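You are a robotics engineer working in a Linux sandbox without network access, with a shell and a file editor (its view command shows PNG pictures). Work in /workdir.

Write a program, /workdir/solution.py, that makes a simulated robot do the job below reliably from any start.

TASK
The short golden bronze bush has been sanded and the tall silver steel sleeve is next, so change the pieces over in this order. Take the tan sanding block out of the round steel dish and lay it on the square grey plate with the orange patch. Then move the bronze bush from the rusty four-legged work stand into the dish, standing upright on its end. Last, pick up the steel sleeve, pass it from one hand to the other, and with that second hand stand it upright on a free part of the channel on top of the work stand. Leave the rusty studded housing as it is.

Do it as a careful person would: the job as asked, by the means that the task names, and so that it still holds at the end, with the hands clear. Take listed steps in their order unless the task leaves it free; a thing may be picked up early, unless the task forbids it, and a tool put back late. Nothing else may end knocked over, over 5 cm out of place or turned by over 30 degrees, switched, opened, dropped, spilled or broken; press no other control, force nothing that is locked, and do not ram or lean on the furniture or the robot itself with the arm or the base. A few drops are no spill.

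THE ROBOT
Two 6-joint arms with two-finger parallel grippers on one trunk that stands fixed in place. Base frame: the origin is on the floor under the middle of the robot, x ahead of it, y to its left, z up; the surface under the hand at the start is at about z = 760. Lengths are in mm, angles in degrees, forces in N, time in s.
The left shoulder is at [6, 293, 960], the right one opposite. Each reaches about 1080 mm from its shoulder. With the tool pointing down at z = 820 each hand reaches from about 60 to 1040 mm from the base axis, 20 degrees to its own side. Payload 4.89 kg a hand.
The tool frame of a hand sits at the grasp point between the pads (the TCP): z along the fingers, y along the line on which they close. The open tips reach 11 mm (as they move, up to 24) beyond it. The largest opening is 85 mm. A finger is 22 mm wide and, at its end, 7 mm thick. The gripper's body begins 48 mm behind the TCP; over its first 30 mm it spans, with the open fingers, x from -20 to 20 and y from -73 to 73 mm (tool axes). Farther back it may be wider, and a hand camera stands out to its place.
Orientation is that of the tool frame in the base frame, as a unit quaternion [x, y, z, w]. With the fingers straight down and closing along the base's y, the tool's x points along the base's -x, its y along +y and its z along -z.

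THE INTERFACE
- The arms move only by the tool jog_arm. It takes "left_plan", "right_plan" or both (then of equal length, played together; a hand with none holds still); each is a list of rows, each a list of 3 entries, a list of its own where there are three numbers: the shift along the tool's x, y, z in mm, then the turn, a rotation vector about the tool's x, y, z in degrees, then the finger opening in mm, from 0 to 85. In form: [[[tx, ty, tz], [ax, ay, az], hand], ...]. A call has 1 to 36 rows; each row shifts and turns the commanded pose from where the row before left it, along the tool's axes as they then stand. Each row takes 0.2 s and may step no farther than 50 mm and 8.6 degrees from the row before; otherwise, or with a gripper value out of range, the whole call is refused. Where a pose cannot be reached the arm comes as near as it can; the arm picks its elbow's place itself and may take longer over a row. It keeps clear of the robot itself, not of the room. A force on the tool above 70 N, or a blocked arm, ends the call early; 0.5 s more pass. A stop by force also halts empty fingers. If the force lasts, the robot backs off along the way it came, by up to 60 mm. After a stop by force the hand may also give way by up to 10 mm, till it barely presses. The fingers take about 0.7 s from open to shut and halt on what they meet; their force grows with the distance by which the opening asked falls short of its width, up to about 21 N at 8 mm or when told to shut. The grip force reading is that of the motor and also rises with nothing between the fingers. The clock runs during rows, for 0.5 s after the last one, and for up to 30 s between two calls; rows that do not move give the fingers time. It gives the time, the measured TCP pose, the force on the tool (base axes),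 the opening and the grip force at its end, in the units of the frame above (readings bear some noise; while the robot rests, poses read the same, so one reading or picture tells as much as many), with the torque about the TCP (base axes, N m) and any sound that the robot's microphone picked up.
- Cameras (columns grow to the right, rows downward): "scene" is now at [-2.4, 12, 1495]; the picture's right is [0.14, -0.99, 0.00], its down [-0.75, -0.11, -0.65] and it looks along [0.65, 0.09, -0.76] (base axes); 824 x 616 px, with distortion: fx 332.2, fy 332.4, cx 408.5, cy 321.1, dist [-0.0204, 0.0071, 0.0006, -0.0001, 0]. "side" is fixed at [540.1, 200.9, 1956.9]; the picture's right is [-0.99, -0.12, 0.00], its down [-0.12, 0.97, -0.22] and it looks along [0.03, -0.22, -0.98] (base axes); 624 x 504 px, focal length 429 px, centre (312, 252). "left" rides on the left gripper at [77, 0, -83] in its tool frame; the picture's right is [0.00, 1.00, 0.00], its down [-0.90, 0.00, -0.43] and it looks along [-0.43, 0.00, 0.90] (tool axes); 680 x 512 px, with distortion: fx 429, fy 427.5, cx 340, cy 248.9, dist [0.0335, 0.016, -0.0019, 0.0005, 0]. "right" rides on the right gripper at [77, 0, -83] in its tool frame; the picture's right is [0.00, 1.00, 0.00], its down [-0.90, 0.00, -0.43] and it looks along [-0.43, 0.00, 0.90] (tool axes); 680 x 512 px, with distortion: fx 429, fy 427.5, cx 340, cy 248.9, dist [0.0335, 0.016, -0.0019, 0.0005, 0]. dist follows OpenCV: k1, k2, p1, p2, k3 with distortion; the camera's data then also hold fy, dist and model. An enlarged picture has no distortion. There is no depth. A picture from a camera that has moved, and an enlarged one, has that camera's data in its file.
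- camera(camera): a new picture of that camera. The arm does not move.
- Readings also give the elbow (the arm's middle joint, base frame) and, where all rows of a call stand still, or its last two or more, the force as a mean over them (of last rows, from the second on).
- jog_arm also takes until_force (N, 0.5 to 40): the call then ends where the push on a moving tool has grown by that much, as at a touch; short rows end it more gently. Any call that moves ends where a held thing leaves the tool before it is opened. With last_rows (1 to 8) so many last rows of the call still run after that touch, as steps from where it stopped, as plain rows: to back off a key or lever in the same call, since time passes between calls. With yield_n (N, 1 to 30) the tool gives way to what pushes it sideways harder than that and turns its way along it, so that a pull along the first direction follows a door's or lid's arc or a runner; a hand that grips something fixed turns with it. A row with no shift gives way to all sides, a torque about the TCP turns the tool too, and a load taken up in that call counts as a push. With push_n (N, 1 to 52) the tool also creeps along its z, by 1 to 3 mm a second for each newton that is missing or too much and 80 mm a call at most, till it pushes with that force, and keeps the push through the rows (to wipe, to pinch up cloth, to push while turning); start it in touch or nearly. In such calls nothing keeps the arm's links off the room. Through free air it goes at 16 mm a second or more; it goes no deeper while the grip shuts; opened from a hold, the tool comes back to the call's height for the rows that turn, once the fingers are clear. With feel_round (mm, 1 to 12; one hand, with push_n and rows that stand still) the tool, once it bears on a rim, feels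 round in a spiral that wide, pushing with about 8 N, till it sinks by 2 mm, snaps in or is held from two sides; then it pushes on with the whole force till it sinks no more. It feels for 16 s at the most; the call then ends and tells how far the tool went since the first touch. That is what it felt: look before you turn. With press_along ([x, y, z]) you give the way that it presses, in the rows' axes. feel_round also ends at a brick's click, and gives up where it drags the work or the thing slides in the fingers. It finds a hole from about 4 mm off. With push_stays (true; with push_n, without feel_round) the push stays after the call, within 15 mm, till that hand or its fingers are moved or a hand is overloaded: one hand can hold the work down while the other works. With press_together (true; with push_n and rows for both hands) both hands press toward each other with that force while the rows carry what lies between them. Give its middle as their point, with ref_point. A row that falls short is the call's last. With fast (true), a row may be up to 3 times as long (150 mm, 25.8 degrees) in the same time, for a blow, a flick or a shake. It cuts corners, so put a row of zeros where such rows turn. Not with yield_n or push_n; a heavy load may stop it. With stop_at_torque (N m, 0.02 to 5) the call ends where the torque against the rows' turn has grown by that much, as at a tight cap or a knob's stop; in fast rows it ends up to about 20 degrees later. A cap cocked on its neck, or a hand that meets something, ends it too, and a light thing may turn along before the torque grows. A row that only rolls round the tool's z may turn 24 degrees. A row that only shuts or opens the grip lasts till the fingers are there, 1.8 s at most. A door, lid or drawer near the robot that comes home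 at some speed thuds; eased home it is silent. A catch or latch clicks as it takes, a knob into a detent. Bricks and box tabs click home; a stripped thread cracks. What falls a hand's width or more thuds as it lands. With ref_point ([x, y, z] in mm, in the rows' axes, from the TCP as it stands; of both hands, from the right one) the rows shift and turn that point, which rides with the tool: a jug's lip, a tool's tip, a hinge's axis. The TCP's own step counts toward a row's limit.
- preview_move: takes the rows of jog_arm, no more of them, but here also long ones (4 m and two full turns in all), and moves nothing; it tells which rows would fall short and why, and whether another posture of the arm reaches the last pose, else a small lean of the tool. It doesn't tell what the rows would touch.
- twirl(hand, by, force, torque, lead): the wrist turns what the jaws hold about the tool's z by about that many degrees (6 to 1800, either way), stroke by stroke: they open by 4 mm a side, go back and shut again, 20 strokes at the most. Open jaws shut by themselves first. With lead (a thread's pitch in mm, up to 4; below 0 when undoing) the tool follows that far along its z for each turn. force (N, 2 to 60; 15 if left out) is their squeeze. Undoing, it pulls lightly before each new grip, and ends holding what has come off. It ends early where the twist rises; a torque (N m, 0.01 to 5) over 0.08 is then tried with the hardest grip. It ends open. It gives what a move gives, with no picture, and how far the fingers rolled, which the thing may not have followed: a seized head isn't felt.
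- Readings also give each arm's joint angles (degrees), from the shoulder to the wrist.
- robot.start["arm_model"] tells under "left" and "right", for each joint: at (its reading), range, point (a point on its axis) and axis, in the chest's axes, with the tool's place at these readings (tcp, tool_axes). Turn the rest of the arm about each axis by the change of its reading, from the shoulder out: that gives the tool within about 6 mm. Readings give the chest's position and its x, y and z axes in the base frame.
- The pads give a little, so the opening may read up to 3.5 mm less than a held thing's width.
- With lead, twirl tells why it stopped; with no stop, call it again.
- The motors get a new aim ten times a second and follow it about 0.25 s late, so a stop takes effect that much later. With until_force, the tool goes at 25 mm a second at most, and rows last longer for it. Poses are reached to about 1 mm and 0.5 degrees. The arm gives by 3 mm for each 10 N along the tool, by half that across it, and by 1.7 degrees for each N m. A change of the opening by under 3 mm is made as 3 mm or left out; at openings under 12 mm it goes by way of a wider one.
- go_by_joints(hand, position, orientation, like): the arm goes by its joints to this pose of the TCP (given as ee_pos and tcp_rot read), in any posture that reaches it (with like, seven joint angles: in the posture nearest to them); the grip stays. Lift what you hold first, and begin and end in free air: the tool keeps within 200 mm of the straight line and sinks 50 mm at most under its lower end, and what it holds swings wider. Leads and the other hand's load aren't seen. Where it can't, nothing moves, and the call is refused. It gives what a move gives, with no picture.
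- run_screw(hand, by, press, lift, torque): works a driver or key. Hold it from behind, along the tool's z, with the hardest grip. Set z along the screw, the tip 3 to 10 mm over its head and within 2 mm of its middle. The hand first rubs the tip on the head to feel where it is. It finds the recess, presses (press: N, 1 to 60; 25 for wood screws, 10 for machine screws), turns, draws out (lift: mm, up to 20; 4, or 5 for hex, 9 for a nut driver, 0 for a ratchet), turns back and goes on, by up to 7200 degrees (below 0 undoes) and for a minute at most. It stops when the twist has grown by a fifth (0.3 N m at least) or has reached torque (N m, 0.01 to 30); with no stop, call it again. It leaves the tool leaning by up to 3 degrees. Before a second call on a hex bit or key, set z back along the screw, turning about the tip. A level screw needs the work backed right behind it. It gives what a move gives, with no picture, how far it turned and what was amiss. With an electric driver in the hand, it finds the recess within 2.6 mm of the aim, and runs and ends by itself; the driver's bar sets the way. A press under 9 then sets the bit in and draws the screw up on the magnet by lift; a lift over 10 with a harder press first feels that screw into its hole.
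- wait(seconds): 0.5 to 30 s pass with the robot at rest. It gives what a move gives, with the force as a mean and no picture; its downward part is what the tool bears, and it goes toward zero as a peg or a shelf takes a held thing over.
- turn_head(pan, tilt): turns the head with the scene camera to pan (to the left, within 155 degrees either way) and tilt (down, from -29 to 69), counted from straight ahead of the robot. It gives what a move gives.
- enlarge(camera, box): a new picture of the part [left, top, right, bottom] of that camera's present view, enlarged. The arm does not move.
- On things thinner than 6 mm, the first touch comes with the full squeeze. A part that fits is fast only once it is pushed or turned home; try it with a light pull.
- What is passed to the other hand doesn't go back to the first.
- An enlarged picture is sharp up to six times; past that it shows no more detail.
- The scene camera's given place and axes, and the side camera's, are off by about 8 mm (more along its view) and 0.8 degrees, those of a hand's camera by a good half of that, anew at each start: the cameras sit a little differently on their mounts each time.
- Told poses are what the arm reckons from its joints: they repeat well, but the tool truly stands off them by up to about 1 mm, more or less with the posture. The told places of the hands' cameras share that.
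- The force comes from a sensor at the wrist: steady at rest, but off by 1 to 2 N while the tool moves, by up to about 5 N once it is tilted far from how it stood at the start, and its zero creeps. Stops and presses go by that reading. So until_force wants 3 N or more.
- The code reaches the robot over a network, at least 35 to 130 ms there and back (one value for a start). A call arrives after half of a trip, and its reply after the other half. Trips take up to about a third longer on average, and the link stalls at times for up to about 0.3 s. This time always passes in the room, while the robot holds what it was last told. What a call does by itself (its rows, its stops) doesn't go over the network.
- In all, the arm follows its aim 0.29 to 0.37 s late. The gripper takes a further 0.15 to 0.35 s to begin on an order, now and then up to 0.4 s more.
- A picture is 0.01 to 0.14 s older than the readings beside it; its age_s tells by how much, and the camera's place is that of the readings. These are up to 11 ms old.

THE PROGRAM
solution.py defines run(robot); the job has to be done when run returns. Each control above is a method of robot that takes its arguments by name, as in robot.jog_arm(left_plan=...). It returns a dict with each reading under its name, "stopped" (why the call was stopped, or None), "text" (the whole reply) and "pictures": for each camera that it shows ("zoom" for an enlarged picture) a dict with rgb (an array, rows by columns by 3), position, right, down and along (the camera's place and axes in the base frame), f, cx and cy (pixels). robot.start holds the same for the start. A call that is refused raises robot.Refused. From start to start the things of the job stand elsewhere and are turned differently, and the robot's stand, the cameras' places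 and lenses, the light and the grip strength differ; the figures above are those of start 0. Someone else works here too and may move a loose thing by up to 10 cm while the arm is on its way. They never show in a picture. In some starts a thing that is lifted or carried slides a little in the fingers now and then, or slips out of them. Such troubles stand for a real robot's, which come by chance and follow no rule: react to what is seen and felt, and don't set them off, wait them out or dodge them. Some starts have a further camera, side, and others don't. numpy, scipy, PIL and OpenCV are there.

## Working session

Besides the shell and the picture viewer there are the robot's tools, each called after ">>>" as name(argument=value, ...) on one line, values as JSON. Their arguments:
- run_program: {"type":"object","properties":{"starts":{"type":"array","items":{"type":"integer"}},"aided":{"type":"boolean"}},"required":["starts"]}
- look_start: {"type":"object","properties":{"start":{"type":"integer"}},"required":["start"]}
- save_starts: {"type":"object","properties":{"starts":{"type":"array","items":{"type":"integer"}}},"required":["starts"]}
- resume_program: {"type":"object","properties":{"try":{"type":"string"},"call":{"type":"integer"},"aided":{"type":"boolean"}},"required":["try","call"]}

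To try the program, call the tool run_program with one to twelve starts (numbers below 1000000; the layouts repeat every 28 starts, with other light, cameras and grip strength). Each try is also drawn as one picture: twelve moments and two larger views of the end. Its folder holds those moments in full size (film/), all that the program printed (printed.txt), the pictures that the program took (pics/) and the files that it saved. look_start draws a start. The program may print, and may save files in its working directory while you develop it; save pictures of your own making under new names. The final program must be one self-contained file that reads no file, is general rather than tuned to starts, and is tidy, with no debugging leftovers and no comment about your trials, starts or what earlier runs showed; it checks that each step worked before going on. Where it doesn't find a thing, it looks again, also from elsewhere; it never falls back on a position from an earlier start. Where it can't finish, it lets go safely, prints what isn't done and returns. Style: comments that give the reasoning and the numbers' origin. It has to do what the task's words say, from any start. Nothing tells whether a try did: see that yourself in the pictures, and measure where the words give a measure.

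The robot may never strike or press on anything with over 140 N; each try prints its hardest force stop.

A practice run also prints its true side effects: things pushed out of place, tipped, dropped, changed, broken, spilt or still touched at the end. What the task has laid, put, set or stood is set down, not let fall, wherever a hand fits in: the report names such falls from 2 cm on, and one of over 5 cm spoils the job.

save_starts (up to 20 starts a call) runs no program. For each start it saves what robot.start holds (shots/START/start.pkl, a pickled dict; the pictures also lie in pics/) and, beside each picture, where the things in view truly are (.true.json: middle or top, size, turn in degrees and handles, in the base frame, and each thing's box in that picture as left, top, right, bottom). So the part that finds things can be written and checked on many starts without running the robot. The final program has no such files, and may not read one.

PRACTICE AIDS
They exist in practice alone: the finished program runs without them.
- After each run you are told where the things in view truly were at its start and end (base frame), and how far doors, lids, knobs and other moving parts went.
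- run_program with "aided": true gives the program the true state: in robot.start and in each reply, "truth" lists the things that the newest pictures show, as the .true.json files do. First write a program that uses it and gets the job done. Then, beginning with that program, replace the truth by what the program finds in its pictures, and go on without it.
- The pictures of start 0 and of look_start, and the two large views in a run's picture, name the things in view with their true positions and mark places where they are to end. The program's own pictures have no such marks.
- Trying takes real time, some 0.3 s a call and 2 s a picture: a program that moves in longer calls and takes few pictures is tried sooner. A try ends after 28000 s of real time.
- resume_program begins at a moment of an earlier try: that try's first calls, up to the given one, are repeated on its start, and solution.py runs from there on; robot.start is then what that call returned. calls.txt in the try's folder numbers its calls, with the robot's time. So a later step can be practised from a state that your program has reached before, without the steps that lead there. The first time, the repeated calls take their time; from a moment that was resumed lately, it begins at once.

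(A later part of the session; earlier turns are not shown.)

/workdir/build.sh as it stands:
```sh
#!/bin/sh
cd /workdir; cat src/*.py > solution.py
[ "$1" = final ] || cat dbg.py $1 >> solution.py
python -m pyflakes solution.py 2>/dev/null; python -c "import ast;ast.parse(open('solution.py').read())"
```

```bash
cd /workdir && sed -n 1,330p src/f_job.py
```

```text
# ----------------------------------------------------------------------------------- the job

# Out of the head's sight of the bench, and well above all that stands on it.
PARKED = {"left": (450, 420, 1230, 0, 0), "right": (400, -300, 1230, 0, 0)}
# Views from 550 mm up that overlap three deep; the headings differ so that a camera's shift can
# be told from its turn. They are given for the left hand and mirrored for the right.
SURVEY = [(540, 340, 1200, 40, -20), (710, 330, 1190, 0, -5), (670, 130, 1190, -45, -15), (520, 140, 1200, -90, -25)]
# The sleeve weighs 12 N and hangs straight when held above its middle. The giver takes it 27 mm
# under its top; the taker comes in flatter, 51 mm lower. The bush's top 7 mm clear the low wall.
GIVER_HEIGHT, GIVER_TILT, TAKER_HEIGHT, TAKER_TILT = 58, 45, 7, 70
BUSH_HEIGHT, BUSH_TILT, BLOCK_TILT = 11, 35, -15
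STEPS = {BLOCK: "lay the sanding block on the grey plate", BUSH: "stand the bronze bush in the dish",
         SLEEVE: "pass the steel sleeve from hand to hand and stand it on the channel"}


def attitudes(shape, tier):
    """How a thing may be turned: as it should stand (tier 0), fallen over (1) or aslant (2).
    The turns are spaced so that its ends move by about 8 mm from one to the next."""
    if shape is STAND:  # its low wall faces the robot
        return [[turned(yaw) for yaw in range(-45, 46, 3)], [], []][tier]
    if shape is PLATE:
        return [[turned(yaw) for yaw in range(0, 90, 6)], [], []][tier]
    if shape is DISH:
        return [[np.eye(3)], [], []][tier]
    step = 15 if shape is BUSH else 6
    if shape is BLOCK:
        return [[turned(yaw) for yaw in range(0, 180, step)], [],
                [turned(yaw, *lean) for yaw in range(0, 360, 9) for lean in ((12, 0), (24, 0), (0, 15), (0, 30))]][tier]
    return [[np.eye(3)], [turned(yaw, 90) for yaw in range(0, 180, step)],
            [turned(yaw, lean) for lean in (20, 35, 50, 65, 78) for yaw in range(0, 360, step + 3)]][tier]


class Job:
    def __init__(self, robot):
        self.robot, self.readings = robot, dict(robot.start)
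        self.left, self.right = self.arms = [Arm(robot, self.readings, name) for name in ("left", "right")]
        self.room = Room(self.arms)
        self.things = self.room.things
        self.mounts = {camera: np.zeros(6) for camera in ("left", "right", "scene")}
        self.grips = {}         # by arm, the grip that it holds with
        self.set_down = set()   # what has been set down by hand and not been lifted since
        self.missed = {}        # by shape, where a hand came for it in vain
        self.misfits = 0        # how often setting down has failed with the present hold
        self.passed = False     # the left hand has had the sleeve from the right
        self.overview = None

    # Looking

    def view(self, camera, reply, key):
        self.readings.update(reply)
        return View(reply["pictures"][key], self.mounts[camera]).without(np.vstack([arm.body() for arm in self.arms]))

    def hand_view(self, arm):
        return self.view(arm.name, self.robot.camera(camera=arm.name), arm.name)

    def head_view(self, centre, reach):
        """The head's picture, enlarged to `reach` mm round a point."""
        pixel, depth = self.overview.project(np.array(centre, float))
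        size = np.array(self.overview.free.shape[::-1])
        half = size / size[1] * np.clip(reach * self.overview.matrix[0, 0] / depth, size[1] / 12, size[1] / 2)
        middle = np.clip(pixel, half, size - half)
        box = [int(round(edge)) for edge in np.r_[middle - half, middle + half]]
        return self.view("scene", self.robot.enlarge(camera="scene", box=box), "zoom")

    def bench_views(self):
        return [self.head_view((640, y, BENCH + 50), 330) for y in (230, -190)]

    def survey_views(self):
        """Views of the whole bench from each free hand, with the camera's name."""
        for arm in self.arms:
            if not arm.load:
                for pose in SURVEY:
                    self.travel(arm, np.array(pose, float) * (1, arm.side, 1, arm.side, 1))
                    yield arm.name, self.hand_view(arm)
                self.park(arm)

    def close_views(self, point, count=3):
        """Views of a point from 300 mm off, as steep as can be and at least 35 degrees apart."""
        arms = [arm for arm in self.arms if not arm.load]
        poses = poses_at(point, CAMERA_AT + 300 * CAMERA_AIM, range(-180, 180, 15), range(-25, 45, 10))
        aims = tool_axes(poses) @ CAMERA_AIM
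        rays = np.insert(point - np.linspace(45, 260, 20)[:, None] * aims[:, None], 3, 0, axis=2)
        hidden = self.room.gaps(rays, without=STEPS).min(-1) < 8
        costs = [strain(arm, poses) + 40 * hidden + 0.3 * poses[:, 4] + 0.03 * np.abs(poses[:, 3])
                 + crowding(self.room.gaps(arm.balls(poses, gripper_balls(WIDEST, WIDEST))) - 30) for arm in arms]
        arm, cost = min(zip(arms, costs), key=lambda pair: np.sort(pair[1])[:10].mean())
        for other in arms:
            if other is not arm:
                self.park(other)
        views = []
        while len(views) < count and cost.min() < BARRED:
            self.travel(arm, poses[cost.argmin()])
            views.append(self.hand_view(arm))
            cost = cost + 3 * np.maximum(35 - np.degrees(np.arccos(np.clip(aims @ aims[cost.argmin()], -1, 1))), 0)
        return views

    def footings(self, shape, around):
        """Middles of 140 mm tiles on which a thing may rest: everywhere, or just round a point."""
        floor = {STAND: CHANNEL_FLOOR, PLATE: PLATE_TOP, DISH: DISH_FLOOR}.get(shape, BENCH)
        tiles = [(x, y, floor) for x in np.arange(400, 1150, 140) for y in np.arange(-560, 600, 140)]
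        if around is not None:
            tiles = [(*around[:2], floor)]
        if shape in STEPS:
            # The block is too long for the dish's floor and sits 4 mm up its wall.
            borne = [self.things[support].centre + 4 * UP * (shape is BLOCK and support is DISH)
                     for support in (DISH, PLATE) if support in self.things]
            borne += [self.things[STAND].placed(shift) for shift in square(140, 140)]
            tiles += [tile for tile in borne if around is None or np.linalg.norm((tile - around)[:2]) < 130]
        return np.array(tiles, float)

    def guesses(self, views, shape, around=None):
        """The likeliest places of a thing, the best first. Odd attitudes, which are many, are
        tried only while no plainer one convinces, and the oddest only round a point."""
        grain = 7 if shape is STAND else 4 if shape is BUSH else 5
        found = []
        for tier in range(2 if around is None else 3):
            seeds = [Thing(shape, spot, axes) for axes in attitudes(shape, tier) for spot in self.footings(shape, around)]
            if shape in STEPS:
                seeds = [seed.resting(seed.centre) for seed in seeds]
            hits = search(views if shape in STEPS else views[:3], seeds, square(70, grain), grain, keep=8)
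            for hit in (self.settled(views, hit) for hit in hits):
                hit.score -= 0.1 * sum(np.linalg.norm(hit.centre - spot) < 25 for spot in self.missed.get(shape, ()))
                found.append(hit)
            if shape in STEPS:  # it isn't inside the clutter or another thing
                found = [hit for hit in found if self.room.gaps(np.r_[hit.centre, 0][None], without=[shape]).min() > 4]
            if any(hit.score > SURE + 0.12 for hit in found):
                break
        return sorted(found, key=lambda hit: -hit.score)

    def settled(self, views, thing, grains=(3.0, 1.0)):
        """Refines a place as far as the views allow. One side tells where a thing rests and which
        way it points; only views from two sides tell its height and its lean."""
        round_one = thing.shape is DISH or isinstance(thing.shape, Tube) and thing.lean() < UPRIGHT
        plain = fit(views, thing, spins=() if round_one else [UP], grains=grains)
        sides = [unit(view.position - thing.centre) for view in views if plain.in_sight([view]) > 0.5]
        if thing.shape not in STEPS or plain.score < 0.2 or not any(a @ b < 0.92 for a in sides for b in sides):
            return plain
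        free = fit(views, plain, np.eye(3), plain.axes.T[:3 if thing.shape is BLOCK else 2], (4.0, 2.0, 1.0))
        # The levels that things rest on are at least 14 mm apart.
        slight = abs(free.lean() - plain.lean()) < UPRIGHT and abs(free.centre[2] - plain.centre[2]) < 7
        level = min(plain.lean(), 90 - plain.lean()) < 1
        return plain if slight and level or free.score < plain.score + 0.02 or free.foot() < BENCH - 4 else free

    def tracked(self, views, thing, rivals=100):
        """The thing, if the views show it about where it is thought to be. One that was moved along
        itself still fits there in part, so no place up to `rivals` away may fit clearly better."""
        near, far = (self.settled(views, search(views, [thing], square(reach, grain), grain)[0], (grain, 0.8))
                     for reach, grain in ((10, 2), (rivals, 4)))
        fitting = [hit for hit in (near, far) if np.linalg.norm(hit.centre - thing.centre) < 15
                   and hit.score > max(FAIR, far.score - 0.1)]
        return fitting[0] if fitting else None

    def looks_for(self, last, views):
        """Ever more thorough looks for a thing: views, the point to search round, and the score
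        that makes a guess worth a closer look."""
        yield views, None, SURE + 0.1 if len(views) < 3 else FAIR
        if last:
            yield self.close_views(last.centre), last.centre, FAIR
        yield self.bench_views() + [view for _, view in self.survey_views()], None, 0.15

    def locate(self, shape, views):
        """Finds a thing. In one or two views, other edges can pass for it; so it counts as found
        only when it fits three views, taken from close by if need be."""
        best = None
        for views, around, least in self.looks_for(self.things.pop(shape, None), views):
            guesses = [guess for guess in self.guesses(views, shape, around) if guess.score > least]
            for k, guess in enumerate(guesses[:5]):
                if any(np.linalg.norm(guess.centre - other.centre) < 40 for other in guesses[:k]):
                    continue
                if guess.score < SURE + 0.08 or guess.in_sight(views) < 2.5:
                    self.things[shape] = guess  # the hand keeps off it while it looks
                    try:
                        close = self.close_views(guess.centre)
                    finally:
                        del self.things[shape]
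                    guess = next((hit for hit in self.guesses(close, shape, guess.centre) if hit.in_sight(close) > 2.3), None)
                if guess and guess.score > (best.score if best else FAIR):
                    best = guess
                if best and best.score > SURE:
                    self.things[shape] = best
                    return
        if not best:
            raise Stuck(f"the {shape.name} is nowhere to be seen")
        self.things[shape] = best  # half hidden, it seems; the hand checks it on its way there

    def survey(self):
        """Calibrates the cameras, finds the things and maps the clutter."""
        self.readings.update(self.robot.turn_head(pan=0, tilt=45))  # it stays so, as calibrated
        for arm in self.arms:
            self.park(arm)
        self.overview = self.view("scene", self.robot.camera(camera="scene"), "scene")
        named = [("scene", view) for view in self.bench_views()] + list(self.survey_views())
        cameras, views = [name for name, _ in named], [view for _, view in named]
        self.mounts, agreeing = calibrate(views, cameras)
        if agreeing < 100:  # a sound survey has over a thousand
            raise Stuck("the cameras' views of the bench don't agree")
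        for shape in (STAND, DISH, PLATE, SLEEVE):
            self.locate(shape, views)
        block = self.guesses(views, BLOCK, self.things[DISH].centre)
        if block and block[0].score > SURE:
            self.things[BLOCK] = block[0]
        else:
            self.locate(BLOCK, views)
        self.room.map_clutter(views)
        self.locate(BUSH, self.survey_stand())

    def survey_stand(self):
        """The gaps in the channel are a finger wide, so it is measured from close by."""
        for count in (2, 4):
            stand = self.things[STAND]
            views = self.close_views(stand.placed(np.array([0, 20, 40.0])), count) + [self.head_view(stand.centre, 200)]
            stand = self.things[STAND] = fit(views, stand, spins=[UP])
            seeds = [Thing(HOUSING, stand.placed(np.array([k * HOUSING_OFF, 0, HOUSING_TOP])),
                           stand.axes @ turned(0, k * HOUSING_LEAN)) for k in (-1, 1)]
            along = stand.axes[:, 1]
            housing = fit(views, search(views, seeds, np.outer(range(-CHANNEL_END, CHANNEL_END, 3), along), 3)[0], [along])
            if stand.score > SURE and housing.score > FAIR:
                self.things[HOUSING] = housing
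                return views
        raise Stuck("the channel and the housing can't be made out")

    def take_stock(self):
        """With the free hands out of the way, checks every loose thing and finds what has gone."""
        for arm in self.arms:
            if not arm.load:
                self.park(arm)
        views = self.bench_views()
        for shape in (STAND, DISH, PLATE, BLOCK, BUSH, SLEEVE):
            if any(arm.load and arm.load.shape is shape for arm in self.arms):
                continue
            thing = self.things.get(shape)
            seen = thing and (self.tracked(views, thing)
                              or self.tracked([self.head_view(thing.centre, shape.bound + 70)], thing))
            if not seen or np.linalg.norm(seen.centre - thing.centre) > 9:  # less may be the head's own error
                self.locate(shape, views)
                if shape is STAND:
                    self.survey_stand()

    # Moving

    def travel(self, arm, goal, cruise=0.0):
        own = gripper_balls(arm.width(), arm.width())
        if arm.load:
            own = np.vstack([own, arm.load.balls()])
        if arm.follow(self.room.route(arm, arm.pose(), goal, own, arm.load, cruise)):
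            raise Setback(f"the {arm.name} arm met something on its way")

    def park(self, arm):
        goal = np.array(PARKED[arm.name], float)
        if np.abs(arm.pose() - goal).max() > 5:
            self.travel(arm, goal)
        if arm.opening != WIDEST:
            arm.fingers(WIDEST)

    def grasp(self, grip):
        """Comes to a thing in short guarded stages, sees after each that it is still there, and
        closes on it. No stage is long enough to push the sleeve over, should it have been moved."""
        arm, shape = grip.arm, grip.load.shape
        self.travel(arm, backed(grip.pose, RUN_UP))
        if arm.opening != grip.opening:
            arm.fingers(grip.opening)
        pose = grip.pose
        try:
            for stage in (RUN_UP, 80, 52, 26, 0):
                if stage < RUN_UP and arm.go(backed(pose, stage), 5, until_force=6):
                    raise Setback(f"the {arm.name} hand touched something on its way to the {shape.name}")
                # From closer than 50 mm a thing overfills the picture, which then only tells
                # whether it is midway between the fingers.
                thing = self.things[shape]
                seen = self.tracked([self.hand_view(arm)], thing, 100 if stage > 50 else 8)
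                if not seen or stage < 50 and abs((seen.centre - thing.centre) @ tool_axes(pose)[:, 1]) > 5:
                    self.missed.setdefault(shape, []).append(thing.centre)
                    raise Setback(f"the {shape.name} isn't where it was")
                if any(other.emptied() for other in self.arms):
                    raise Setback(f"the {shape.name} slipped before it was handed over")
                if stage > 50:
                    self.things[shape], spin = seen, seen.axes @ thing.axes.T
                    aim = pose_of(seen.centre + spin @ (pose[:3] - thing.centre), spin @ tool_axes(pose))
                    if abs(wrapped(aim[3] - grip.pose[3])) > 12:
                        raise Setback(f"the {shape.name} is turned another way than it seemed")
                    pose = aim
            arm.fingers(0)
            if not grip.width - 4 < arm.width() < grip.width + 6:  # the pads give by up to 3.5 mm
                raise Setback(f"the {arm.name} hand got no proper hold of the {shape.name}")
        except Setback:
            self.room.failed.append(pose)
            arm.fingers(grip.opening)
            arm.go(backed(pose, RUN_UP), 10)
            raise
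        del self.things[shape]
        arm.load, arm.load_width = grip.load, arm.width()
        self.grips[arm] = grip._replace(pose=pose)
        self.set_down.discard(shape)
        self.misfits = 0
        if grip.hoist:
            arm.go(raised(pose, grip.hoist), 8)
            self.check_load(arm)

    def check_load(self, arm):
        """Measures how the load now sits: it may have slid down or swung between the pads.
        Returns the views, with the load left out of them."""
        held, (position, axes) = arm.held(), arm.frame()
        views = [self.hand_view(arm), self.head_view(held.centre, 190)]
        swings = [Rotation.from_rotvec(angle * axes[:, 1], degrees=True).as_matrix() for angle in range(-32, 33, 4)]
        seeds = [Thing(held.shape, position + swing @ (held.centre - position), swing @ held.axes) for swing in swings]
        shifts = np.array([on * np.cross(axes[:, 1], UP) - down * UP for on in range(-12, 13, 3)
                           for down in range(-9, 80 if held.shape is SLEEVE else 25, 3)])
        seen = fit(views, search(views, seeds, shifts, 3)[0], axes.T[[0, 2]], [axes[:, 1]])
        if seen.score > max(SURE, held.scores(views, 2.0)[0] + 0.05):
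            arm.hold(seen)
            self.grips[arm] = self.grips[arm]._replace(load=arm.load)
        return [view.without(arm.held().balls()) for view in views]

    def place_for(self, shape):
        if shape is BLOCK:
            return Place(PLATE, self.things[PLATE].centre, 28)
        if shape is BUSH:
            return Place(DISH, self.things[DISH].centre, 50)  # 22 mm over the dish's rim
        stand = self.things[STAND]
        housing = stand.local(self.things[HOUSING].centre)[1]
        side = -np.copysign(1, housing)  # half way from the housing's flank to the farther end
        return Place(STAND, stand.placed(np.array([0, (housing + side * (55 + CHANNEL_END)) / 2, 0])), 40)

    def plan(self, thing, grips, final=True):
        """The cheapest of these grips, and the place to take the thing to with it: its own, if
        `final`, or else the open bench, where it can be gripped anew."""
        spare = self.room.spare_place(thing)
        detour = 1000 if thing.shape in self.set_down else 50  # not twice running
```

```bash
cd /workdir && sed -n '331,$p' src/f_job.py; cat dbg.py inj.py
```

```text
        places = [(0, self.place_for(thing.shape))] * final + [(detour, spare)]
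        places += [(detour + 100, spare._replace(lean=90))] * (thing.shape is not BLOCK)
        plans = [(grip.cost + self.room.setting(grip, place)[0] + surcharge, grip, place)
                 for grip in grips for surcharge, place in places]
        cost, grip, place = min(plans, key=lambda plan: plan[0], default=(BARRED, None, None))
        if cost >= BARRED:
            raise Stuck(f"no hand has room to take the {thing.shape.name} and set it down")
        return grip, place

    def put(self, arm, place):
        """Carries the load to its place, checks both, and lowers it until it touches."""
        shape = arm.load.shape
        pose = self.room.setting(self.grips[arm], place)[1]
        cruise = min(place.spot[2], PLATE_TOP) + place.hover
        self.travel(arm, raised(pose, place.hover), cruise)
        for height in (10, 0):
            views = self.check_load(arm)
            support = place.support and self.tracked(views, self.things[place.support])
            if place.support and not support:
                aside = self.room.spare_place(arm.held())._replace(hover=cruise - BENCH)
                self.travel(arm, raised(self.room.setting(self.grips[arm], aside)[1], aside.hover), cruise)
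                self.misfits += 1
                raise Setback(f"the {place.support.name} isn't where it was")
            if place.support in (DISH, PLATE):
                place = place._replace(spot=support.centre)
            pose = self.room.poses_for(self.grips[arm], place, [pose[3]])[0]
            if height:
                arm.go(np.r_[pose[:2], max(arm.pose()[2], pose[2] + height), pose[3:]], 8)
                if arm.go(raised(pose, height), 5, until_force=4):
                    break
        touched = arm.go(raised(pose, -12), 2, until_force=4)
        if not touched or arm.held().foot() > place.spot[2] + 12:
            self.room.failed.append(pose)
            self.misfits += 1
            arm.go(raised(arm.pose(), 30), 6)
            raise Setback(f"the {shape.name} didn't come to rest at the right height")
        self.release(arm, place)

    def release(self, arm, place):
        """Opens the hand on a load that rests in its place, and draws back."""
        thing, grip = arm.held(), self.grips.pop(arm)
        flat = turned(bearing(thing.axes[:, 2 if place.lean else 0]), place.lean)
        self.things[thing.shape] = Thing(thing.shape, thing.centre, flat).resting(np.r_[thing.centre[:2], place.spot[2]])
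        self.set_down.add(thing.shape)
        arm.load = None
        arm.fingers(grip.opening)
        arm.go(backed(arm.pose(), 25), 5)
        arm.go(backed(arm.pose(), RUN_UP - 25), 15)

    def put_away(self, arm, final=True):
        """Sets down what a hand holds. A hold that has failed twice at its place is given up."""
        self.put(arm, self.plan(arm.held(), [self.grips[arm]], final and self.misfits < 2)[1])

    def fetch(self, shape, arms, height, tilt, final=True):
        """Picks a thing up and takes it to its place or, failing that, into the open."""
        thing = self.things[shape]
        grips = [grip for arm in arms for grip in self.room.grips(arm, thing, height, tilt)[:60]]
        grip, _ = self.plan(thing, grips, final)
        self.grasp(grip)
        self.put_away(grip.arm, final)

    def hand_over(self):
        """The right hand picks the sleeve up and gives it to the left, which reaches the channel."""
        giver, taker = self.right, self.left
        if giver.load:
            grip = self.grips[giver]
        else:
            sleeve = self.things[SLEEVE]
            grips = self.room.grips(giver, sleeve, GIVER_HEIGHT, GIVER_TILT) if sleeve.lean() < UPRIGHT else []
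            grip = min((grip for grip in grips if 35 <= grip.pose[4] <= 55), default=None,
                       key=lambda grip: grip.cost + 0.1 * abs(wrapped(grip.pose[3] - 70)))
            if not grip:  # it lies, or is hemmed in: first stand it up in the open
                return self.fetch(SLEEVE, self.arms, GIVER_HEIGHT, GIVER_TILT, final=False)
        pose = self.room.meeting(grip, taker, TAKER_TILT, GIVER_HEIGHT - TAKER_HEIGHT, self.place_for(SLEEVE).spot)
        if not giver.load:
            self.grasp(grip)
        self.travel(giver, pose, BENCH + 40)
        self.check_load(giver)
        sleeve = self.things[SLEEVE] = giver.held()
        try:
            height = giver.frame()[0][2] - sleeve.centre[2] - GIVER_HEIGHT + TAKER_HEIGHT
            grips = self.room.grips(taker, sleeve, height, TAKER_TILT) if sleeve.lean() < UPRIGHT else []
            grip = next((grip for grip in grips if grip.pose[4] >= 60), None)
            if grip:
                self.grasp(grip)
        finally:
            self.things.pop(SLEEVE, None)
        if not grip:  # it sits badly in the right hand, which has to take it anew
            return self.put_away(giver, final=False)
        giver.load, self.passed = None, True
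        giver.fingers(WIDEST)
        giver.go(backed(giver.pose(), RUN_UP), 15)
        self.park(giver)
        self.check_load(taker)
        self.put_away(taker)

    def after_slip(self, arm):
        """Rises clear of a thing that has slipped and looks for it, first of all straight below."""
        thing, arm.load = arm.held(), None
        below = np.arange(thing.foot(), BENCH - 10, -5.0)
        column = np.c_[np.tile(thing.centre[:2], (len(below), 1)), below, np.zeros(len(below))]
        floor = below[np.argmax(self.room.gaps(column[:, None]).min(-1) < 4)]
        self.things[thing.shape] = thing.resting(np.r_[thing.centre[:2], max(floor, BENCH)])
        arm.go(raised(backed(arm.pose(), 40), 60), 10, until_force=10)
        self.park(arm)
        self.locate(thing.shape, self.bench_views())

    # The order of work

    def done(self, shape):
        """Whether a thing was set down by hand and now stands or lies flat, well within its place."""
        if shape not in self.set_down or shape not in self.things or shape is SLEEVE and not self.passed:
            return False
        thing, place = self.things[shape], self.place_for(shape)
        off = thing.resting(place.spot).centre - thing.centre
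        return thing.lean() < UPRIGHT and abs(off[2]) < 7 and np.hypot(*off[:2]) < 28

    def advance(self):
        """Sees how things stand and does the first step that isn't done; False if there is none."""
        for arm in self.arms:
            if arm.emptied():
                self.after_slip(arm)
            elif arm.load:
                self.check_load(arm)
        self.take_stock()
        holder = next((arm for arm in self.arms if arm.load), None)
        shape = holder.load.shape if holder else next((shape for shape in STEPS if not self.done(shape)), None)
        if shape is SLEEVE and not self.passed and holder is not self.left:
            self.hand_over()
        elif holder:
            self.put_away(holder, final=shape is not SLEEVE or self.passed)
        elif shape is SLEEVE:  # what was passed doesn't go back
            self.fetch(SLEEVE, [self.left], TAKER_HEIGHT, TAKER_TILT)
        elif shape is BUSH:
            self.fetch(BUSH, self.arms, BUSH_HEIGHT, BUSH_TILT)
        elif shape is BLOCK:
            self.fetch(BLOCK, self.arms, 0, BLOCK_TILT)
        return shape is not None

    def work(self):
        self.survey()
        for _ in range(25):
            try:
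                if not self.advance():
                    return
            except Setback as setback:
                print(f"Trying again: {setback}.")
                self.readings.update(self.robot.wait(seconds=3))  # what has fallen comes to rest
        raise Stuck("too many tries went wrong")

    def leave(self):
        """Sets down on the open bench whatever a hand still holds, and takes both hands clear."""
        for arm in self.arms:
            for _ in range(3):
                try:
                    if arm.emptied():
                        arm.load = None
                    if arm.load:
                        self.put_away(arm, final=False)
                    self.park(arm)
                    break
                except (Setback, Stuck, self.robot.Refused) as why:
                    print(f"The {arm.name} hand isn't clear yet: {why}.")


def run(robot):
    job = Job(robot)
    try:
        job.work()
        print("Done: the block is on the plate, the bush in the dish and the sleeve on the channel.")
    except (Stuck, Setback, robot.Refused) as why:
        print(f"Can't finish: {why}.")
        for shape, step in STEPS.items():
            if not job.done(shape):
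                print(f"Not done: {step}.")
    job.leave()


# ---- development logging (not part of the final program)
import time as _time, pickle as _pickle, traceback as _tb
np.set_printoptions(precision=1, suppress=True, linewidth=200)
_LOG = open('log.txt', 'w')
_J = []
def _l(*a):
    print(f"[{_J[0].readings['time_s']:6.1f}]" if _J else '', *a, file=_LOG, flush=True)
def _t(t):
    return 'None' if t is None else f"{t.shape.name.split()[-1]}{t.centre} lean{t.lean():.0f} yaw{bearing(t.axes[:, 2 if t.lean() > 6 and t.shape is not BLOCK else 0]):.0f} s{t.score:.2f}"
def _wrap(cls, name, show):
    f = getattr(cls, name)
    def g(self, *a, **k):
        t = _time.process_time()
        try:
            r = f(self, *a, **k)
        except Exception as e:
            _l(name, 'RAISED', repr(e)); raise
        s = show(self, r, *a, **k)
        if s: _l(name, s, f'({_time.process_time() - t:.1f}s)' if _time.process_time() - t > 1 else '')
        return r
    setattr(cls, name, g)
_lv = []
def _view(s, r, cam, reply, key):
    _lv[:] = _lv[-1:] + [r]
    _pickle.dump(dict(key=key, cam=cam, pos=r.told[0], hiding=np.vstack([a.body() for a in s.arms]), time=s.readings['time_s']), _VF); _VF.flush()
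_VF = open('views.pkl', 'wb')
_wrap(Job, 'view', _view)
_wrap(Job, 'guesses', lambda s, r, v, sh, around=None: f"{len(v)}v {around} " + ' | '.join(_t(t) for t in r[:3]))
_settled = Job.settled
def _s2(self, *a, **k):
    _last[:] = _last[-1], _settled(self, *a, **k); return _last[-1]
_last = [None]
Job.settled = _s2
_wrap(Job, 'tracked', lambda s, r, v, t, *a: f"{len(v)}v {'OK' if r else 'NO'} {_t(_last[-2])} d{_last[-2].centre - t.centre} vis{t.in_sight(v):.1f} far{_last[-1].score:.2f}@{np.linalg.norm(_last[-1].centre - t.centre):.0f}")
_wrap(Job, 'check_load', lambda s, r, arm: f"{_t(arm.held())} in tool {arm.load.centre} s{arm.held().scores(_lv[-2:], 2.0)[0]:.2f}")
_wrap(Job, 'survey_stand', lambda s, r: _pickle.dump(s.mounts, open('mounts.pkl', 'wb')) or f"{_t(s.things[STAND])} {_t(s.things[HOUSING])} mounts {s.mounts}")
_wrap(Room, 'map_clutter', lambda s, r, v: (_pickle.dump((s.clutter[:, :, ::2].astype(np.float16), s.bare), open('clutter.pkl', 'wb')), 'ok')[1])
_wrap(Room, 'grips', lambda s, r, arm, *a: f"{arm.name} {len(r)} " + ' | '.join(f"{g.cost:.0f} {g.pose[3:]} o{g.opening:.0f}" for g in r[:3]))
_wrap(Room, 'meeting', lambda s, r, *a: f"{r}")
_wrap(Room, 'route', lambda s, r, arm, a, b, own, load=None, cruise=0: f"{arm.name} {len(r)} rows to {b} gap {s.gaps(arm.balls(r, own), arm, [load.shape] if load else []).min(-1)[::max(1, len(r) // 8)].round()}" + (f" via {r[::max(1, len(r) // 6), :3].round().astype(int).tolist()}" if load else ''))
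_wrap(Arm, 'jog', lambda s, r, rows, **k: f"{s.name} {len(rows)} {s.pose()} w{s.width():.1f} F{np.array(s.readings[s.name + '_ft_force'])} {(s.readings['stopped'] or '')[:60]}")
_g = Job.grasp
def _g2(self, grip):
    _l('GRASP', grip.arm.name, grip.load.shape.name, f'{grip.cost:.0f}', grip.pose, grip.opening, grip.width, round(grip.hoist)); return _g(self, grip)
Job.grasp = _g2
_i = Job.__init__
def _i2(self, robot):
    _i(self, robot); _J.append(self)
Job.__init__ = _i2
_st = Setback.__init__
def _st2(self, *a):
    _l('SETBACK', *a); _st(self, *a)
Setback.__init__ = _st2
_wrap(Job, 'plan', lambda s, r, *a, **k: f"{r[0].cost:.0f} {r[1].support and r[1].support.name} {r[1].spot} lean{r[1].lean}")

# ---- practice only: lets go of things part-way through a carry
_PLAN = __PLAN__
_tr = Job.travel
def _tr2(self, arm, goal, cruise=0.0):
    if not hasattr(self, '_todo'):
        key = int(abs(self.robot.start['left_ee_pos'][0] * 10 + self.robot.start['right_ee_pos'][1] * 70))
        self._rng = np.random.default_rng(key)
        self._todo = [(s, a, self._rng.uniform(lo, hi)) for s, a, lo, hi in _PLAN]
    for item in self._todo:
        if arm.load and item[0] in arm.load.shape.name and item[1] in (None, arm.name):
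            self._todo.remove(item)
            own = np.vstack([gripper_balls(arm.width(), arm.width()), arm.load.balls()])
            r = self.room.route(arm, arm.pose(), goal, own, arm.load, cruise)
            d = np.cumsum(np.linalg.norm(np.diff(np.vstack([arm.pose(), r])[:, :3], axis=0), axis=1))
            arm.follow(r[:int(np.searchsorted(d, item[2] * d[-1])) + 1])
            _l('INJECT', item, _t(arm.held())); print('INJECT', item[0], arm.held().centre)
            z = [[0, 0, 0], [0, 0, 0]]
            self.robot.jog_arm(**{arm.name + '_plan': [z + [arm.width() + 6]] * 4})
            self.readings.update(self.robot.jog_arm(**{arm.name + '_plan': [z + [0]] * 2}))
            raise Setback('let go for practice')
    return _tr(self, arm, goal, cruise)
Job.travel = _tr2
```

```bash
cd /workdir && ./build.sh && cat lg.sh ev.sh
```

```text
#!/bin/sh
# lg.sh RUN [from-time] : compact log
awk -v t=${2:-0} '{s=$0; sub(/^\[ */,"",s); if (s+0>=t) print}' /workdir/runs/$1/log.txt | grep -v -E "${3:-route (left|right) [0-9]+ rows to \[ *4[05]0\.}" | sed 's/  */ /g; s/\[ /[/g' | cut -c1-${4:-260}
#!/bin/sh
# ev.sh RUN : events only
for d in /workdir/runs/$1*; do echo "== $(basename $d)"; grep -E "${2:-NO |SETBACK|GRASP|Stuck}" $d/log.txt | sed 's/  */ /g; s/\[ /[/g' | cut -c1-${3:-130}; done
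```

>>> run_program(starts=[0,2,3,8,25,12])

```text
start 0: the program ran to its end; ended at 235 s after 135 calls; force stops 0; side effects: none; picture: runs/016_start0/film.png
truly, at the start (base frame, mm): sanding block middle [580.0, 0.0, 793.0], turned -90.0 degrees; motor base plate middle [506.0, -276.0, 767.0], turned -103.0 degrees; bronze bush middle [933.0, 107.0, 990.0], turned -90.0 degrees; nut dish top [580.0, 0.0, 774.0], turned -90.0 degrees; shaft sleeve middle [464.0, 401.0, 845.0], turned 177.0 degrees; work stand channel top [951.0, 40.0, 965.0], turned -75.0 degrees
truly, at the end (base frame, mm): sanding block middle [506.0, -277.0, 789.0], turned -90.0 degrees; motor base plate middle [506.0, -276.0, 767.0], turned -103.0 degrees; bronze bush middle [579.0, 0.0, 799.0], turned -90.0 degrees; nut dish top [580.0, 0.0, 774.0], turned -90.0 degrees; shaft sleeve middle [930.0, 109.0, 1051.0], turned -128.0 degrees; work stand channel top [951.0, 40.0, 965.0], turned -75.0 degrees; lattice gate middle [577.0, -686.0, 1183.0], turned to 0.0 degrees (shut 32.0, open -35.0); slatted gate leaf middle [464.0, -741.0, 1186.0], turned to 0.0 degrees (shut 0.0, open 170.0)
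truly, parts that move: lattice gate turns from 32 (shut) to -35 (open) degrees: 0 at the start, 0 to 0 on the way, 0 at the end; slatted gate leaf turns from 0 (shut) to 170 (open) degrees: 0 at the start, 0 to 0 on the way, 0 at the end
Done: the block is on the plate, the bush in the dish and the sleeve on the channel.

start 2: the program ran to its end; ended at 225 s after 129 calls; force stops 0; side effects: none; picture: runs/016_start2/film.png
truly, at the start (base frame, mm): sanding block middle [580.0, 50.0, 793.0], turned -90.0 degrees; motor base plate middle [542.0, -311.0, 767.0], turned 72.0 degrees; bronze bush middle [933.0, 157.0, 990.0], turned -90.0 degrees; nut dish top [580.0, 50.0, 774.0], turned -90.0 degrees; shaft sleeve middle [489.0, 174.0, 845.0], turned -63.0 degrees; work stand channel top [951.0, 90.0, 965.0], turned -75.0 degrees; lattice gate middle [576.0, -636.0, 1183.0], turned to 0.0 degrees (shut 32.0, open -35.0)
truly, at the end (base frame, mm): sanding block middle [541.0, -312.0, 789.0], turned -90.0 degrees; motor base plate middle [542.0, -311.0, 767.0], turned 72.0 degrees; bronze bush middle [580.0, 50.0, 799.0], turned -28.0 degrees; nut dish top [580.0, 50.0, 774.0], turned -90.0 degrees; shaft sleeve middle [931.0, 158.0, 1051.0], turned 0.0 degrees; work stand channel top [951.0, 90.0, 965.0], turned -75.0 degrees; lattice gate middle [576.0, -636.0, 1183.0], turned to 0.0 degrees (shut 32.0, open -35.0); slatted gate leaf middle [464.0, -691.0, 1186.0], turned to 0.0 degrees (shut 0.0, open 170.0)
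truly, parts that move: lattice gate turns from 32 (shut) to -35 (open) degrees: 0 at the start, 0 to 0 on the way, 0 at the end; slatted gate leaf turns from 0 (shut) to 170 (open) degrees: 0 at the start, 0 to 0 on the way, 0 at the end
Done: the block is on the plate, the bush in the dish and the sleeve on the channel.

start 3: the program ran to its end; ended at 291 s after 157 calls; force stops 0; side effects: bush tipped; picture: runs/016_start3/film.png
truly, at the start (base frame, mm): sanding block middle [630.0, 0.0, 793.0], turned -90.0 degrees; motor base plate middle [507.0, -355.0, 767.0], turned -169.0 degrees; bronze bush middle [983.0, 107.0, 990.0], turned -90.0 degrees; nut dish top [630.0, 0.0, 774.0], turned -90.0 degrees; shaft sleeve middle [445.0, 135.0, 845.0], turned -20.0 degrees
truly, at the end (base frame, mm): sanding block middle [506.0, -355.0, 789.0], turned -90.0 degrees; motor base plate middle [507.0, -355.0, 767.0], turned -169.0 degrees; bronze bush middle [628.0, 0.0, 799.0], turned -29.0 degrees; nut dish top [630.0, 0.0, 774.0], turned -90.0 degrees; shaft sleeve middle [981.0, 108.0, 1050.0], turned -55.0 degrees; work stand channel top [1001.0, 40.0, 965.0], turned -75.0 degrees
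truly, parts that move: lattice gate turns from 32 (shut) to -35 (open) degrees: 0 at the start, 0 to 0 on the way, 0 at the end; slatted gate leaf turns from 0 (shut) to 170 (open) degrees: 0 at the start, 0 to 0 on the way, 0 at the end
Trying again: what was held has slipped out of the fingers.
Done: the block is on the plate, the bush in the dish and the sleeve on the channel.

start 8: the program crashed; ended at 397 s after 222 calls; force stops 0; side effects: shaft sleeve is still touched; picture: runs/016_start8/film.png
truly, at the start (base frame, mm): sanding block middle [580.0, 50.0, 793.0], turned -90.0 degrees; motor base plate middle [432.0, -148.0, 767.0], turned 165.0 degrees; bronze bush middle [933.0, 157.0, 990.0], turned -90.0 degrees; nut dish top [580.0, 50.0, 774.0], turned -90.0 degrees; shaft sleeve middle [468.0, 45.0, 845.0], turned -83.0 degrees; lattice gate middle [576.0, -636.0, 1183.0], turned to 0.0 degrees (shut 32.0, open -35.0)
truly, at the end (base frame, mm): sanding block middle [432.0, -149.0, 789.0], turned -90.0 degrees; motor base plate middle [432.0, -148.0, 767.0], turned 165.0 degrees; bronze bush middle [581.0, 50.0, 799.0], turned 160.0 degrees; nut dish top [581.0, 50.0, 774.0], turned -90.0 degrees; shaft sleeve middle [468.0, 44.0, 845.0], turned -88.0 degrees; steel parts dish middle [581.0, 50.0, 781.0], turned -90.0 degrees; rust flake middle [737.0, 5.0, 761.0], turned -48.0 degrees; rust flake middle [772.0, 89.0, 761.0], turned 178.0 degrees; rust flake middle [781.0, 22.0, 761.0], turned -23.0 degrees; rust flake middle [772.0, -38.0, 761.0], turned 111.0 degrees; yellow cold chisel middle [721.0, -185.0, 771.0], turned 62.0 degrees; rust flake middle [814.0, 56.0, 761.0], turned -90.0 degrees; rust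 flake middle [821.0, -15.0, 761.0], turned 44.0 degrees; rust flake middle [813.0, -79.0, 761.0], turned -115.0 degrees; brass slug middle [791.0, -262.0, 761.0], turned -90.0 degrees
truly, parts that move: lattice gate turns from 32 (shut) to -35 (open) degrees: 0 at the start, 0 to 0 on the way, 0 at the end; slatted gate leaf turns from 0 (shut) to 170 (open) degrees: 0 at the start, 0 to 0 on the way, 0 at the end
Trying again: there is no clear way for the right hand.
Trying again: the left hand fell short of its aim.
Trying again: the left hand fell short of its aim.
Trying again: the left hand fell short of its aim.
Trying again: the left hand fell short of its aim.
Trying again: the left hand fell short of its aim.
Trying again: the left hand fell short of its aim.
Trying again: the left hand fell short of its aim.
Trying again: the left hand fell short of its aim.
Trying again: the left hand fell short of its aim.
Trying again: the left hand fell short of its aim.
Trying again: the left hand fell short of its aim.
Trying again: the left hand fell short of its aim.
Trying again: the left hand fell short of its aim.
Trying again: the left hand fell short of its aim.
Trying again: the left hand fell short of its aim.
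Trying again: the left hand fell short of its aim.
Trying again: the left hand fell short of its aim.
Trying again: the left hand fell short of its aim.
Trying again: the left hand fell short of its aim.
Trying again: the left hand fell short of its aim.
Trying again: the left hand fell short of its aim.
Trying again: the left hand fell short of its aim.
Can't finish: too many tries went wrong.
Traceback (most recent call last):
  File "solution.py", line 1351, in run
    job.work()
    ~~~~~~~~^^
  File "solution.py", line 1331, in work
    raise Stuck("too many tries went wrong")
<run_path>.Stuck: too many tries went wrong

During handling of the above exception, another exception occurred:

Traceback (most recent call last):
  File "solution.py", line 1356, in run
    if not job.done(shape):
           ~~~~~~~~^^^^^^^
  File "solution.py", line 1296, in done
    thing, place = self.things[shape], self.place_for(shape)
                                       ~~~~~~~~~~~~~~^^^^^^^
  File "solution.py", line 1170, in place_for
    return Place(PLATE, self.things[PLATE].centre, 28)
                        ~~~~~~~~~~~^^^^^^^
KeyError: <<run_path>.Shape object at 0x7f23b199e350>

start 25: the program ran to its end; ended at 258 s after 139 calls; force stops 0; side effects: none; picture: runs/016_start25/film.png
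truly, at the start (base frame, mm): sanding block middle [530.0, 0.0, 793.0], turned -90.0 degrees; motor base plate middle [412.0, -441.0, 767.0], turned -108.0 degrees; bronze bush middle [883.0, 107.0, 990.0], turned -90.0 degrees; nut dish top [530.0, 0.0, 774.0], turned -90.0 degrees; shaft sleeve middle [668.0, -1.0, 845.0], turned 168.0 degrees; lattice gate middle [526.0, -686.0, 1183.0], turned to 0.0 degrees (shut 32.0, open -35.0)
truly, at the end (base frame, mm): sanding block middle [412.0, -441.0, 789.0], turned -90.0 degrees; motor base plate middle [412.0, -441.0, 767.0], turned -108.0 degrees; bronze bush middle [530.0, 1.0, 799.0], turned -119.0 degrees; nut dish top [530.0, 0.0, 774.0], turned -90.0 degrees; shaft sleeve middle [883.0, 109.0, 1050.0], turned -172.0 degrees; lattice gate middle [526.0, -686.0, 1183.0], turned to 0.0 degrees (shut 32.0, open -35.0); slatted gate leaf middle [414.0, -741.0, 1186.0], turned to 0.0 degrees (shut 0.0, open 170.0)
truly, parts that move: lattice gate turns from 32 (shut) to -35 (open) degrees: 0 at the start, 0 to 0 on the way, 0 at the end; slatted gate leaf turns from 0 (shut) to 170 (open) degrees: 0 at the start, 0 to 0 on the way, 0 at the end
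Done: the block is on the plate, the bush in the dish and the sleeve on the channel.

start 12: the program ran to its end; ended at 662 s after 331 calls; force stops 0; side effects: shaft sleeve tipped; picture: runs/016_start12/film.png
truly, at the start (base frame, mm): sanding block middle [580.0, 100.0, 793.0], turned -90.0 degrees; motor base plate middle [452.0, -200.0, 767.0], turned 131.0 degrees; bronze bush middle [933.0, 207.0, 990.0], turned -90.0 degrees; nut dish top [580.0, 100.0, 774.0], turned -90.0 degrees; shaft sleeve middle [443.0, 209.0, 845.0], turned 121.0 degrees; work stand channel top [951.0, 140.0, 965.0], turned -75.0 degrees; lattice gate middle [577.0, -586.0, 1183.0], turned to 0.0 degrees (shut 32.0, open -35.0)
truly, at the end (base frame, mm): sanding block middle [451.0, -202.0, 789.0], turned -90.0 degrees; motor base plate middle [452.0, -200.0, 767.0], turned 131.0 degrees; bronze bush middle [581.0, 98.0, 799.0], turned -28.0 degrees; nut dish top [580.0, 100.0, 774.0], turned -90.0 degrees; shaft sleeve middle [933.0, 204.0, 1050.0], turned 66.0 degrees; work stand channel top [951.0, 140.0, 965.0], turned -75.0 degrees; lattice gate middle [577.0, -586.0, 1183.0], turned to 0.0 degrees (shut 32.0, open -35.0); slatted gate leaf middle [464.0, -641.0, 1186.0], turned to 0.0 degrees (shut 0.0, open 170.0)
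truly, parts that move: lattice gate turns from 32 (shut) to -35 (open) degrees: 0 at the start, 0 to 0 on the way, 0 at the end; slatted gate leaf turns from 0 (shut) to 170 (open) degrees: 0 at the start, 0 to 0 on the way, 0 at the end
Trying again: what was held has slipped out of the fingers.
Trying again: the steel sleeve isn't where it was.
Trying again: what was held has slipped out of the fingers.
Trying again: what was held has slipped out of the fingers.
Trying again: the steel sleeve isn't where it was.
Done: the block is on the plate, the bush in the dish and the sleeve on the channel.
```

```bash
cd /workdir && ./lg.sh 016_start8 140 | head -80
```

```text
[144.8] jog left 32 [580.9 55.7 866.2 -110.2 29.8] w49.3 F[0.9 -1.4 -2.9] 
[144.8] check_load bush[580.3 54.3 849. ] lean0 yaw-110 s0.00 in tool [7.2 -0. 15.7] s0.51 
[144.8] tracked 2v OK dish[581.1 49.6 774. ] lean0 yaw0 s0.64 d[1.6 0.2 0. ] vis2.0 far0.64@2 
[146.3] jog left 1 [582.2 50.8 865.3 -110.3 30.1] w49.3 F[0.1 -0.7 -2.4] 
[148.7] jog left 8 [581.3 51.4 826.1 -109.8 29.8] w49.3 F[0.8 -1. -2.6] 
[148.7] check_load bush[580.7 49.9 808.9] lean0 yaw-110 s0.00 in tool [7.2 -0. 15.7] s0.43 
[148.7] tracked 2v OK dish[580.9 49.5 774. ] lean0 yaw0 s0.58 d[1.3 0. 0. ] vis2.0 far0.57@1 
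[151.3] jog left 11 [581.3 51.6 816.2 -109.7 30.1] w49.3 F[0.4 -0.7 -2.3] stopped in row 8 (left hand): the force on the tool changed 
[153.2] jog left 2 [581.3 51.6 816.2 -109.7 30.1] w75.2 F[0.3 -0.5 0.3] 
[155.2] jog left 6 [585.7 63.2 837.6 -109.9 29.9] w75.2 F[0.5 -1. -0.4] 
[157.2] jog left 6 [599.6 103.5 911.7 -109.7 29.9] w75.2 F[0. -1.7 -0.3] 
[161.7] jog left 18 [451.6 420.6 1230.5 -0.2 -0.1] w75.2 F[-0.1 0.1 0. ] 
[163.3] jog left 2 [451.3 420.5 1230.7 -0.2 -0.1] w85.0 F[0. 0. 0.] 
[163.3] tracked 2v OK stand[951.7 90. 965. ] lean0 yaw15 s0.63 d[0.4 -0.9 0. ] vis2.0 far0.62@1 
[163.3] tracked 2v OK dish[580.4 49.7 774. ] lean0 yaw0 s0.56 d[0.9 0.3 0. ] vis2.0 far0.56@1 
[163.3] tracked 2v OK plate[431.3 -148.4 774. ] lean0 yaw-15 s0.55 d[-0.2 0. 0. ] vis1.7 far0.55@0 
[163.3] tracked 2v OK block[431.2 -148.3 789. ] lean0 yaw90 s0.69 d[-0.6 0.6 0. ] vis1.7 far0.69@1 
[163.3] tracked 2v NO bush[581.1 49.4 799. ] lean0 yaw-110 s0.17 d[0.2 -0.6 0. ] vis2.0 far0.08@21 
[163.3] tracked 1v NO bush[580.8 49.6 799. ] lean0 yaw-110 s0.20 d[-0.1 -0.4 0. ] vis1.0 far0.20@0 
[163.3] guesses 2v None bush[974.4 -23.2 989.5] lean90 yaw87 s0.41 | bush[849.3 175.4 784.5] lean90 yaw103 s0.37 | bush[998.5 209.8 990. ] lean0 yaw0 s0.37 (8.1s)
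[163.3] route left 12 rows to [608.5 65.9 990.5 30. -25. ] gap [100. 100. 100. 100. 100. 100. 100. 96. 79. 100. 82. 94.] 
[175.6] jog left 12 [609.8 66.2 989. 29.9 -25. ] w85.0 F[-0.2 -0.8 0.7] 
[175.6] route left 15 rows to [580.8 148.6 966.2 -90. 15. ] gap [100. 82. 91. 100. 72. 84. 78. 88. 80. 87. 92. 82. 80. 87. 88.] 
[182.0] jog left 27 [580.3 149. 966.7 -89.8 15. ] w85.0 F[0.5 -0.4 0.5] 
[182.0] route left 20 rows to [555.3 -45.3 966.2 75. 15. ] gap [87. 94. 88. 95. 100. 100. 99. 90. 86. 72.] 
[189.4] jog left 32 [556. -45.5 966.4 75.2 15.3] w85.0 F[0.5 0. 0.1] 
[189.4] guesses 3v [580.8 50. 799. ] bush[580.9 50.2 799. ] lean0 yaw0 s0.67 
[189.4] tracked 2v OK sleeve[467.8 44.9 845. ] lean0 yaw0 s0.62 d[0.2 -0.1 0. ] vis2.0 far0.62@0 
[189.4] grips right 362 12 [10. 35.] o85 | 12 [10. 40.] o85 | 13 [10. 30.] o85 (1.2s)
[189.4] meeting [758. 11.4 954.6 90. 35. ] 
[189.4] GRASP right steel sleeve 12 [463.1 44.2 909.6 10. 35. ] 85 40 0
[189.4] route right 11 rows to [401. 33.2 999.7 10. 35. ] gap [100. 93. 80. 67. 67. 60. 54. 50. 56. 58. 64.] 
[194.5] jog right 11 [401.7 33.5 999.7 9.7 34.9] w85.0 F[-1. -0.7 -0.5] 
[194.5] tracked 1v OK sleeve[467.2 43.5 845. ] lean0 yaw0 s0.57 d[-0.4 -1.5 0. ] vis1.0 far0.57@2 
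[196.7] jog right 6 [417.6 35.1 974.1 10.3 35. ] w85.0 F[-1.4 -1. -0.5] 
[196.7] tracked 1v OK sleeve[467.7 43.4 845. ] lean0 yaw0 s0.52 d[0.5 -0.1 0. ] vis1.0 far0.52@1 
[199.0] jog right 6 [433.3 37.4 952.5 10.2 35. ] w85.0 F[-1.2 -0.6 0.1] 
[199.0] tracked 1v OK sleeve[468.8 43.4 845. ] lean0 yaw0 s0.56 d[1. 0.1 0. ] vis1.0 far0.57@1 
[201.2] jog right 6 [450.3 40.5 931.4 9.7 35.3] w85.0 F[-1.3 -1.1 0. ] 
[201.2] tracked 1v OK sleeve[467.8 43.4 845. ] lean0 yaw0 s0.64 d[-1. -0. 0.] vis1.0 far0.64@1 
[203.4] jog right 6 [463.8 42.5 909.1 10.2 35.2] w85.0 F[-1.1 -1.2 -0.3] 
[203.4] tracked 1v OK sleeve[473.5 45.4 845. ] lean0 yaw0 s0.52 d[4.8 2. 0. ] vis1.0 far0.53@7 
[205.8] jog right 2 [463.2 42.4 909.9 10.2 35. ] w39.9 F[-1. 1.2 -0.4] 
[205.8] SETBACK there is no clear way for the right hand
[205.8] route RAISED Setback('there is no clear way for the right hand')
[209.9] check_load sleeve[470.7 43.8 848.7] lean0 yaw10 s0.00 in tool [28.8 0. 54.6] s0.60 
[214.6] jog left 16 [449.1 419.9 1229.5 -0. 0.2] w85.0 F[-0.2 -0.3 -0.3] 
[214.6] tracked 2v OK stand[951.6 90. 965. ] lean0 yaw15 s0.62 d[0.3 -0.9 0. ] vis2.0 far0.62@1 
[214.6] tracked 2v NO dish[582.3 65. 774. ] lean0 yaw0 s0.02 d[2.7 15.5 0. ] vis0.0 far0.27@55 
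[214.6] tracked 1v NO dish[578.1 60.6 774. ] lean0 yaw0 s0.02 d[-1.5 11.2 0. ] vis0.0 far0.33@63 
[214.6] guesses 2v None dish[396.8 -74.4 774. ] lean0 yaw0 s0.46 | dish[623.2 -110.3 774. ] lean0 yaw0 s0.45 | dish[607.6 -129.7 774. ] lean0 yaw0 s0.37 
[214.6] route left 12 rows to [611.5 49.4 965.5 0. -25. ] gap [100. 100. 100. 100. 100. 100. 100. 85. 78. 88. 89. 100.] 
[219.1] jog left 12 [610.9 50. 964. 0.1 -25.1] w85.0 F[-0.2 -0.5 -0.1] 
[219.1] route left 25 rows to [480.9 49.4 941.2 0. 15. ] gap [90. 80. 73. 14. 4. -6. -19. -31. -42.] 
[225.2] jog left 25 [483.2 55.7 945.4 -2.9 13.2] w84.3 F[9.6 26.5 8.5] 
[225.2] route left 20 rows to [530.2 134.8 941.2 -60. 15. ] gap [-20. -14. -9. -2. 4. 10. 26. 42. 60. 59.] 
[230.5] jog left 21 [524.3 131.1 942.8 -57.2 14. ] w85.0 F[0.6 -0.1 -0.5] 
[230.5] guesses 3v [579.6 49.4 774. ] dish[580.6 49.9 774. ] lean0 yaw0 s0.67 
[230.5] route left 10 rows to [612.5 49.9 965.5 0. -25. ] gap [42. 52. 65. 83. 82. 86. 78. 88. 83. 100.] 
[233.7] jog left 10 [612.1 50. 965.2 -0. -25.1] w85.0 F[0. 0. 0.3] 
[233.7] route left 25 rows to [482. 49.9 941.2 0. 15. ] gap [90. 80. 70. 13. 4. -6. -19. -31. -42.] 
[239.8] jog left 25 [485.4 56. 944.6 -2.8 13.3] w84.3 F[8. 25.6 7. ] 
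[239.8] route left 20 rows to [531.3 135.3 941.2 -60. 15. ] gap [-20. -15. -9. -3. 3. 10. 26. 42. 60. 59.] 
[245.1] jog left 21 [523.9 131.5 942.3 -57.2 13.8] w85.0 F[0.4 0.3 -0.2] 
[245.1] SETBACK the left hand fell short of its aim
[248.7] check_load sleeve[471. 44.3 849.1] lean0 yaw10 s0.00 in tool [28.8 0. 54.6] s0.59 
[252.7] jog left 13 [450.1 420. 1230.6 0.2 -0.1] w85.0 F[0.3 0.4 -0.2] 
[252.7] tracked 2v OK stand[951.8 90. 965. ] lean0 yaw15 s0.62 d[0.5 -0.9 0. ] vis2.0 far0.62@1 
[252.7] guesses 2v None dish[623.3 -110.4 774. ] lean0 yaw0 s0.44 | dish[396.4 -74.6 774. ] lean0 yaw0 s0.43 | dish[607.7 -129.7 774. ] lean0 yaw0 s0.35 
[252.7] route left 6 rows to [540. 340. 1200. 40. -20.] gap [100. 100. 100. 100. 100. 100.] 
[255.8] jog left 6 [540.6 339.5 1199.9 39.7 -19.9] w85.0 F[0. -0.8 -0.1] 
[255.8] route left 7 rows to [710. 330. 1190. 0. -5.] gap [100. 100. 100. 100. 100. 100. 100.] 
[258.2] jog left 7 [709.7 330.7 1189.3 -0. -5. ] w85.0 F[0.4 -0.3 0.1] 
[258.2] route left 7 rows to [670. 130. 1190. -45. -15.] gap [100. 100. 96. 88. 83. 98. 99.] 
[260.6] jog left 7 [670.3 129.7 1191.8 -45. -14.6] w85.0 F[0.1 0.2 -0.2] 
[260.6] route left 7 rows to [520. 140. 1200. -90. -25.] gap [96. 100. 100. 105. 105. 105. 105.] 
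[262.9] jog left 7 [520.3 140.4 1200.2 -89.7 -25.1] w85.0 F[-0.1 0.4 0.1] 
[266.5] jog left 13 [450.2 419.8 1229.9 -0.2 0. ] w85.0 F[0.4 -0.3 -0.1] 
[266.5] guesses 6v None dish[580.4 49.7 774. ] lean0 yaw0 s0.71 | dish[686.8 401.6 774. ] lean0 yaw0 s0.23 | dish[1078.9 -295. 774. ] lean0 yaw0 s0.22 
[266.5] tracked 2v OK plate[422.3 -153.7 774. ] lean0 yaw-15 s0.58 d[-9.2 -5.2 0. ] vis0.4 far0.58@11 
```

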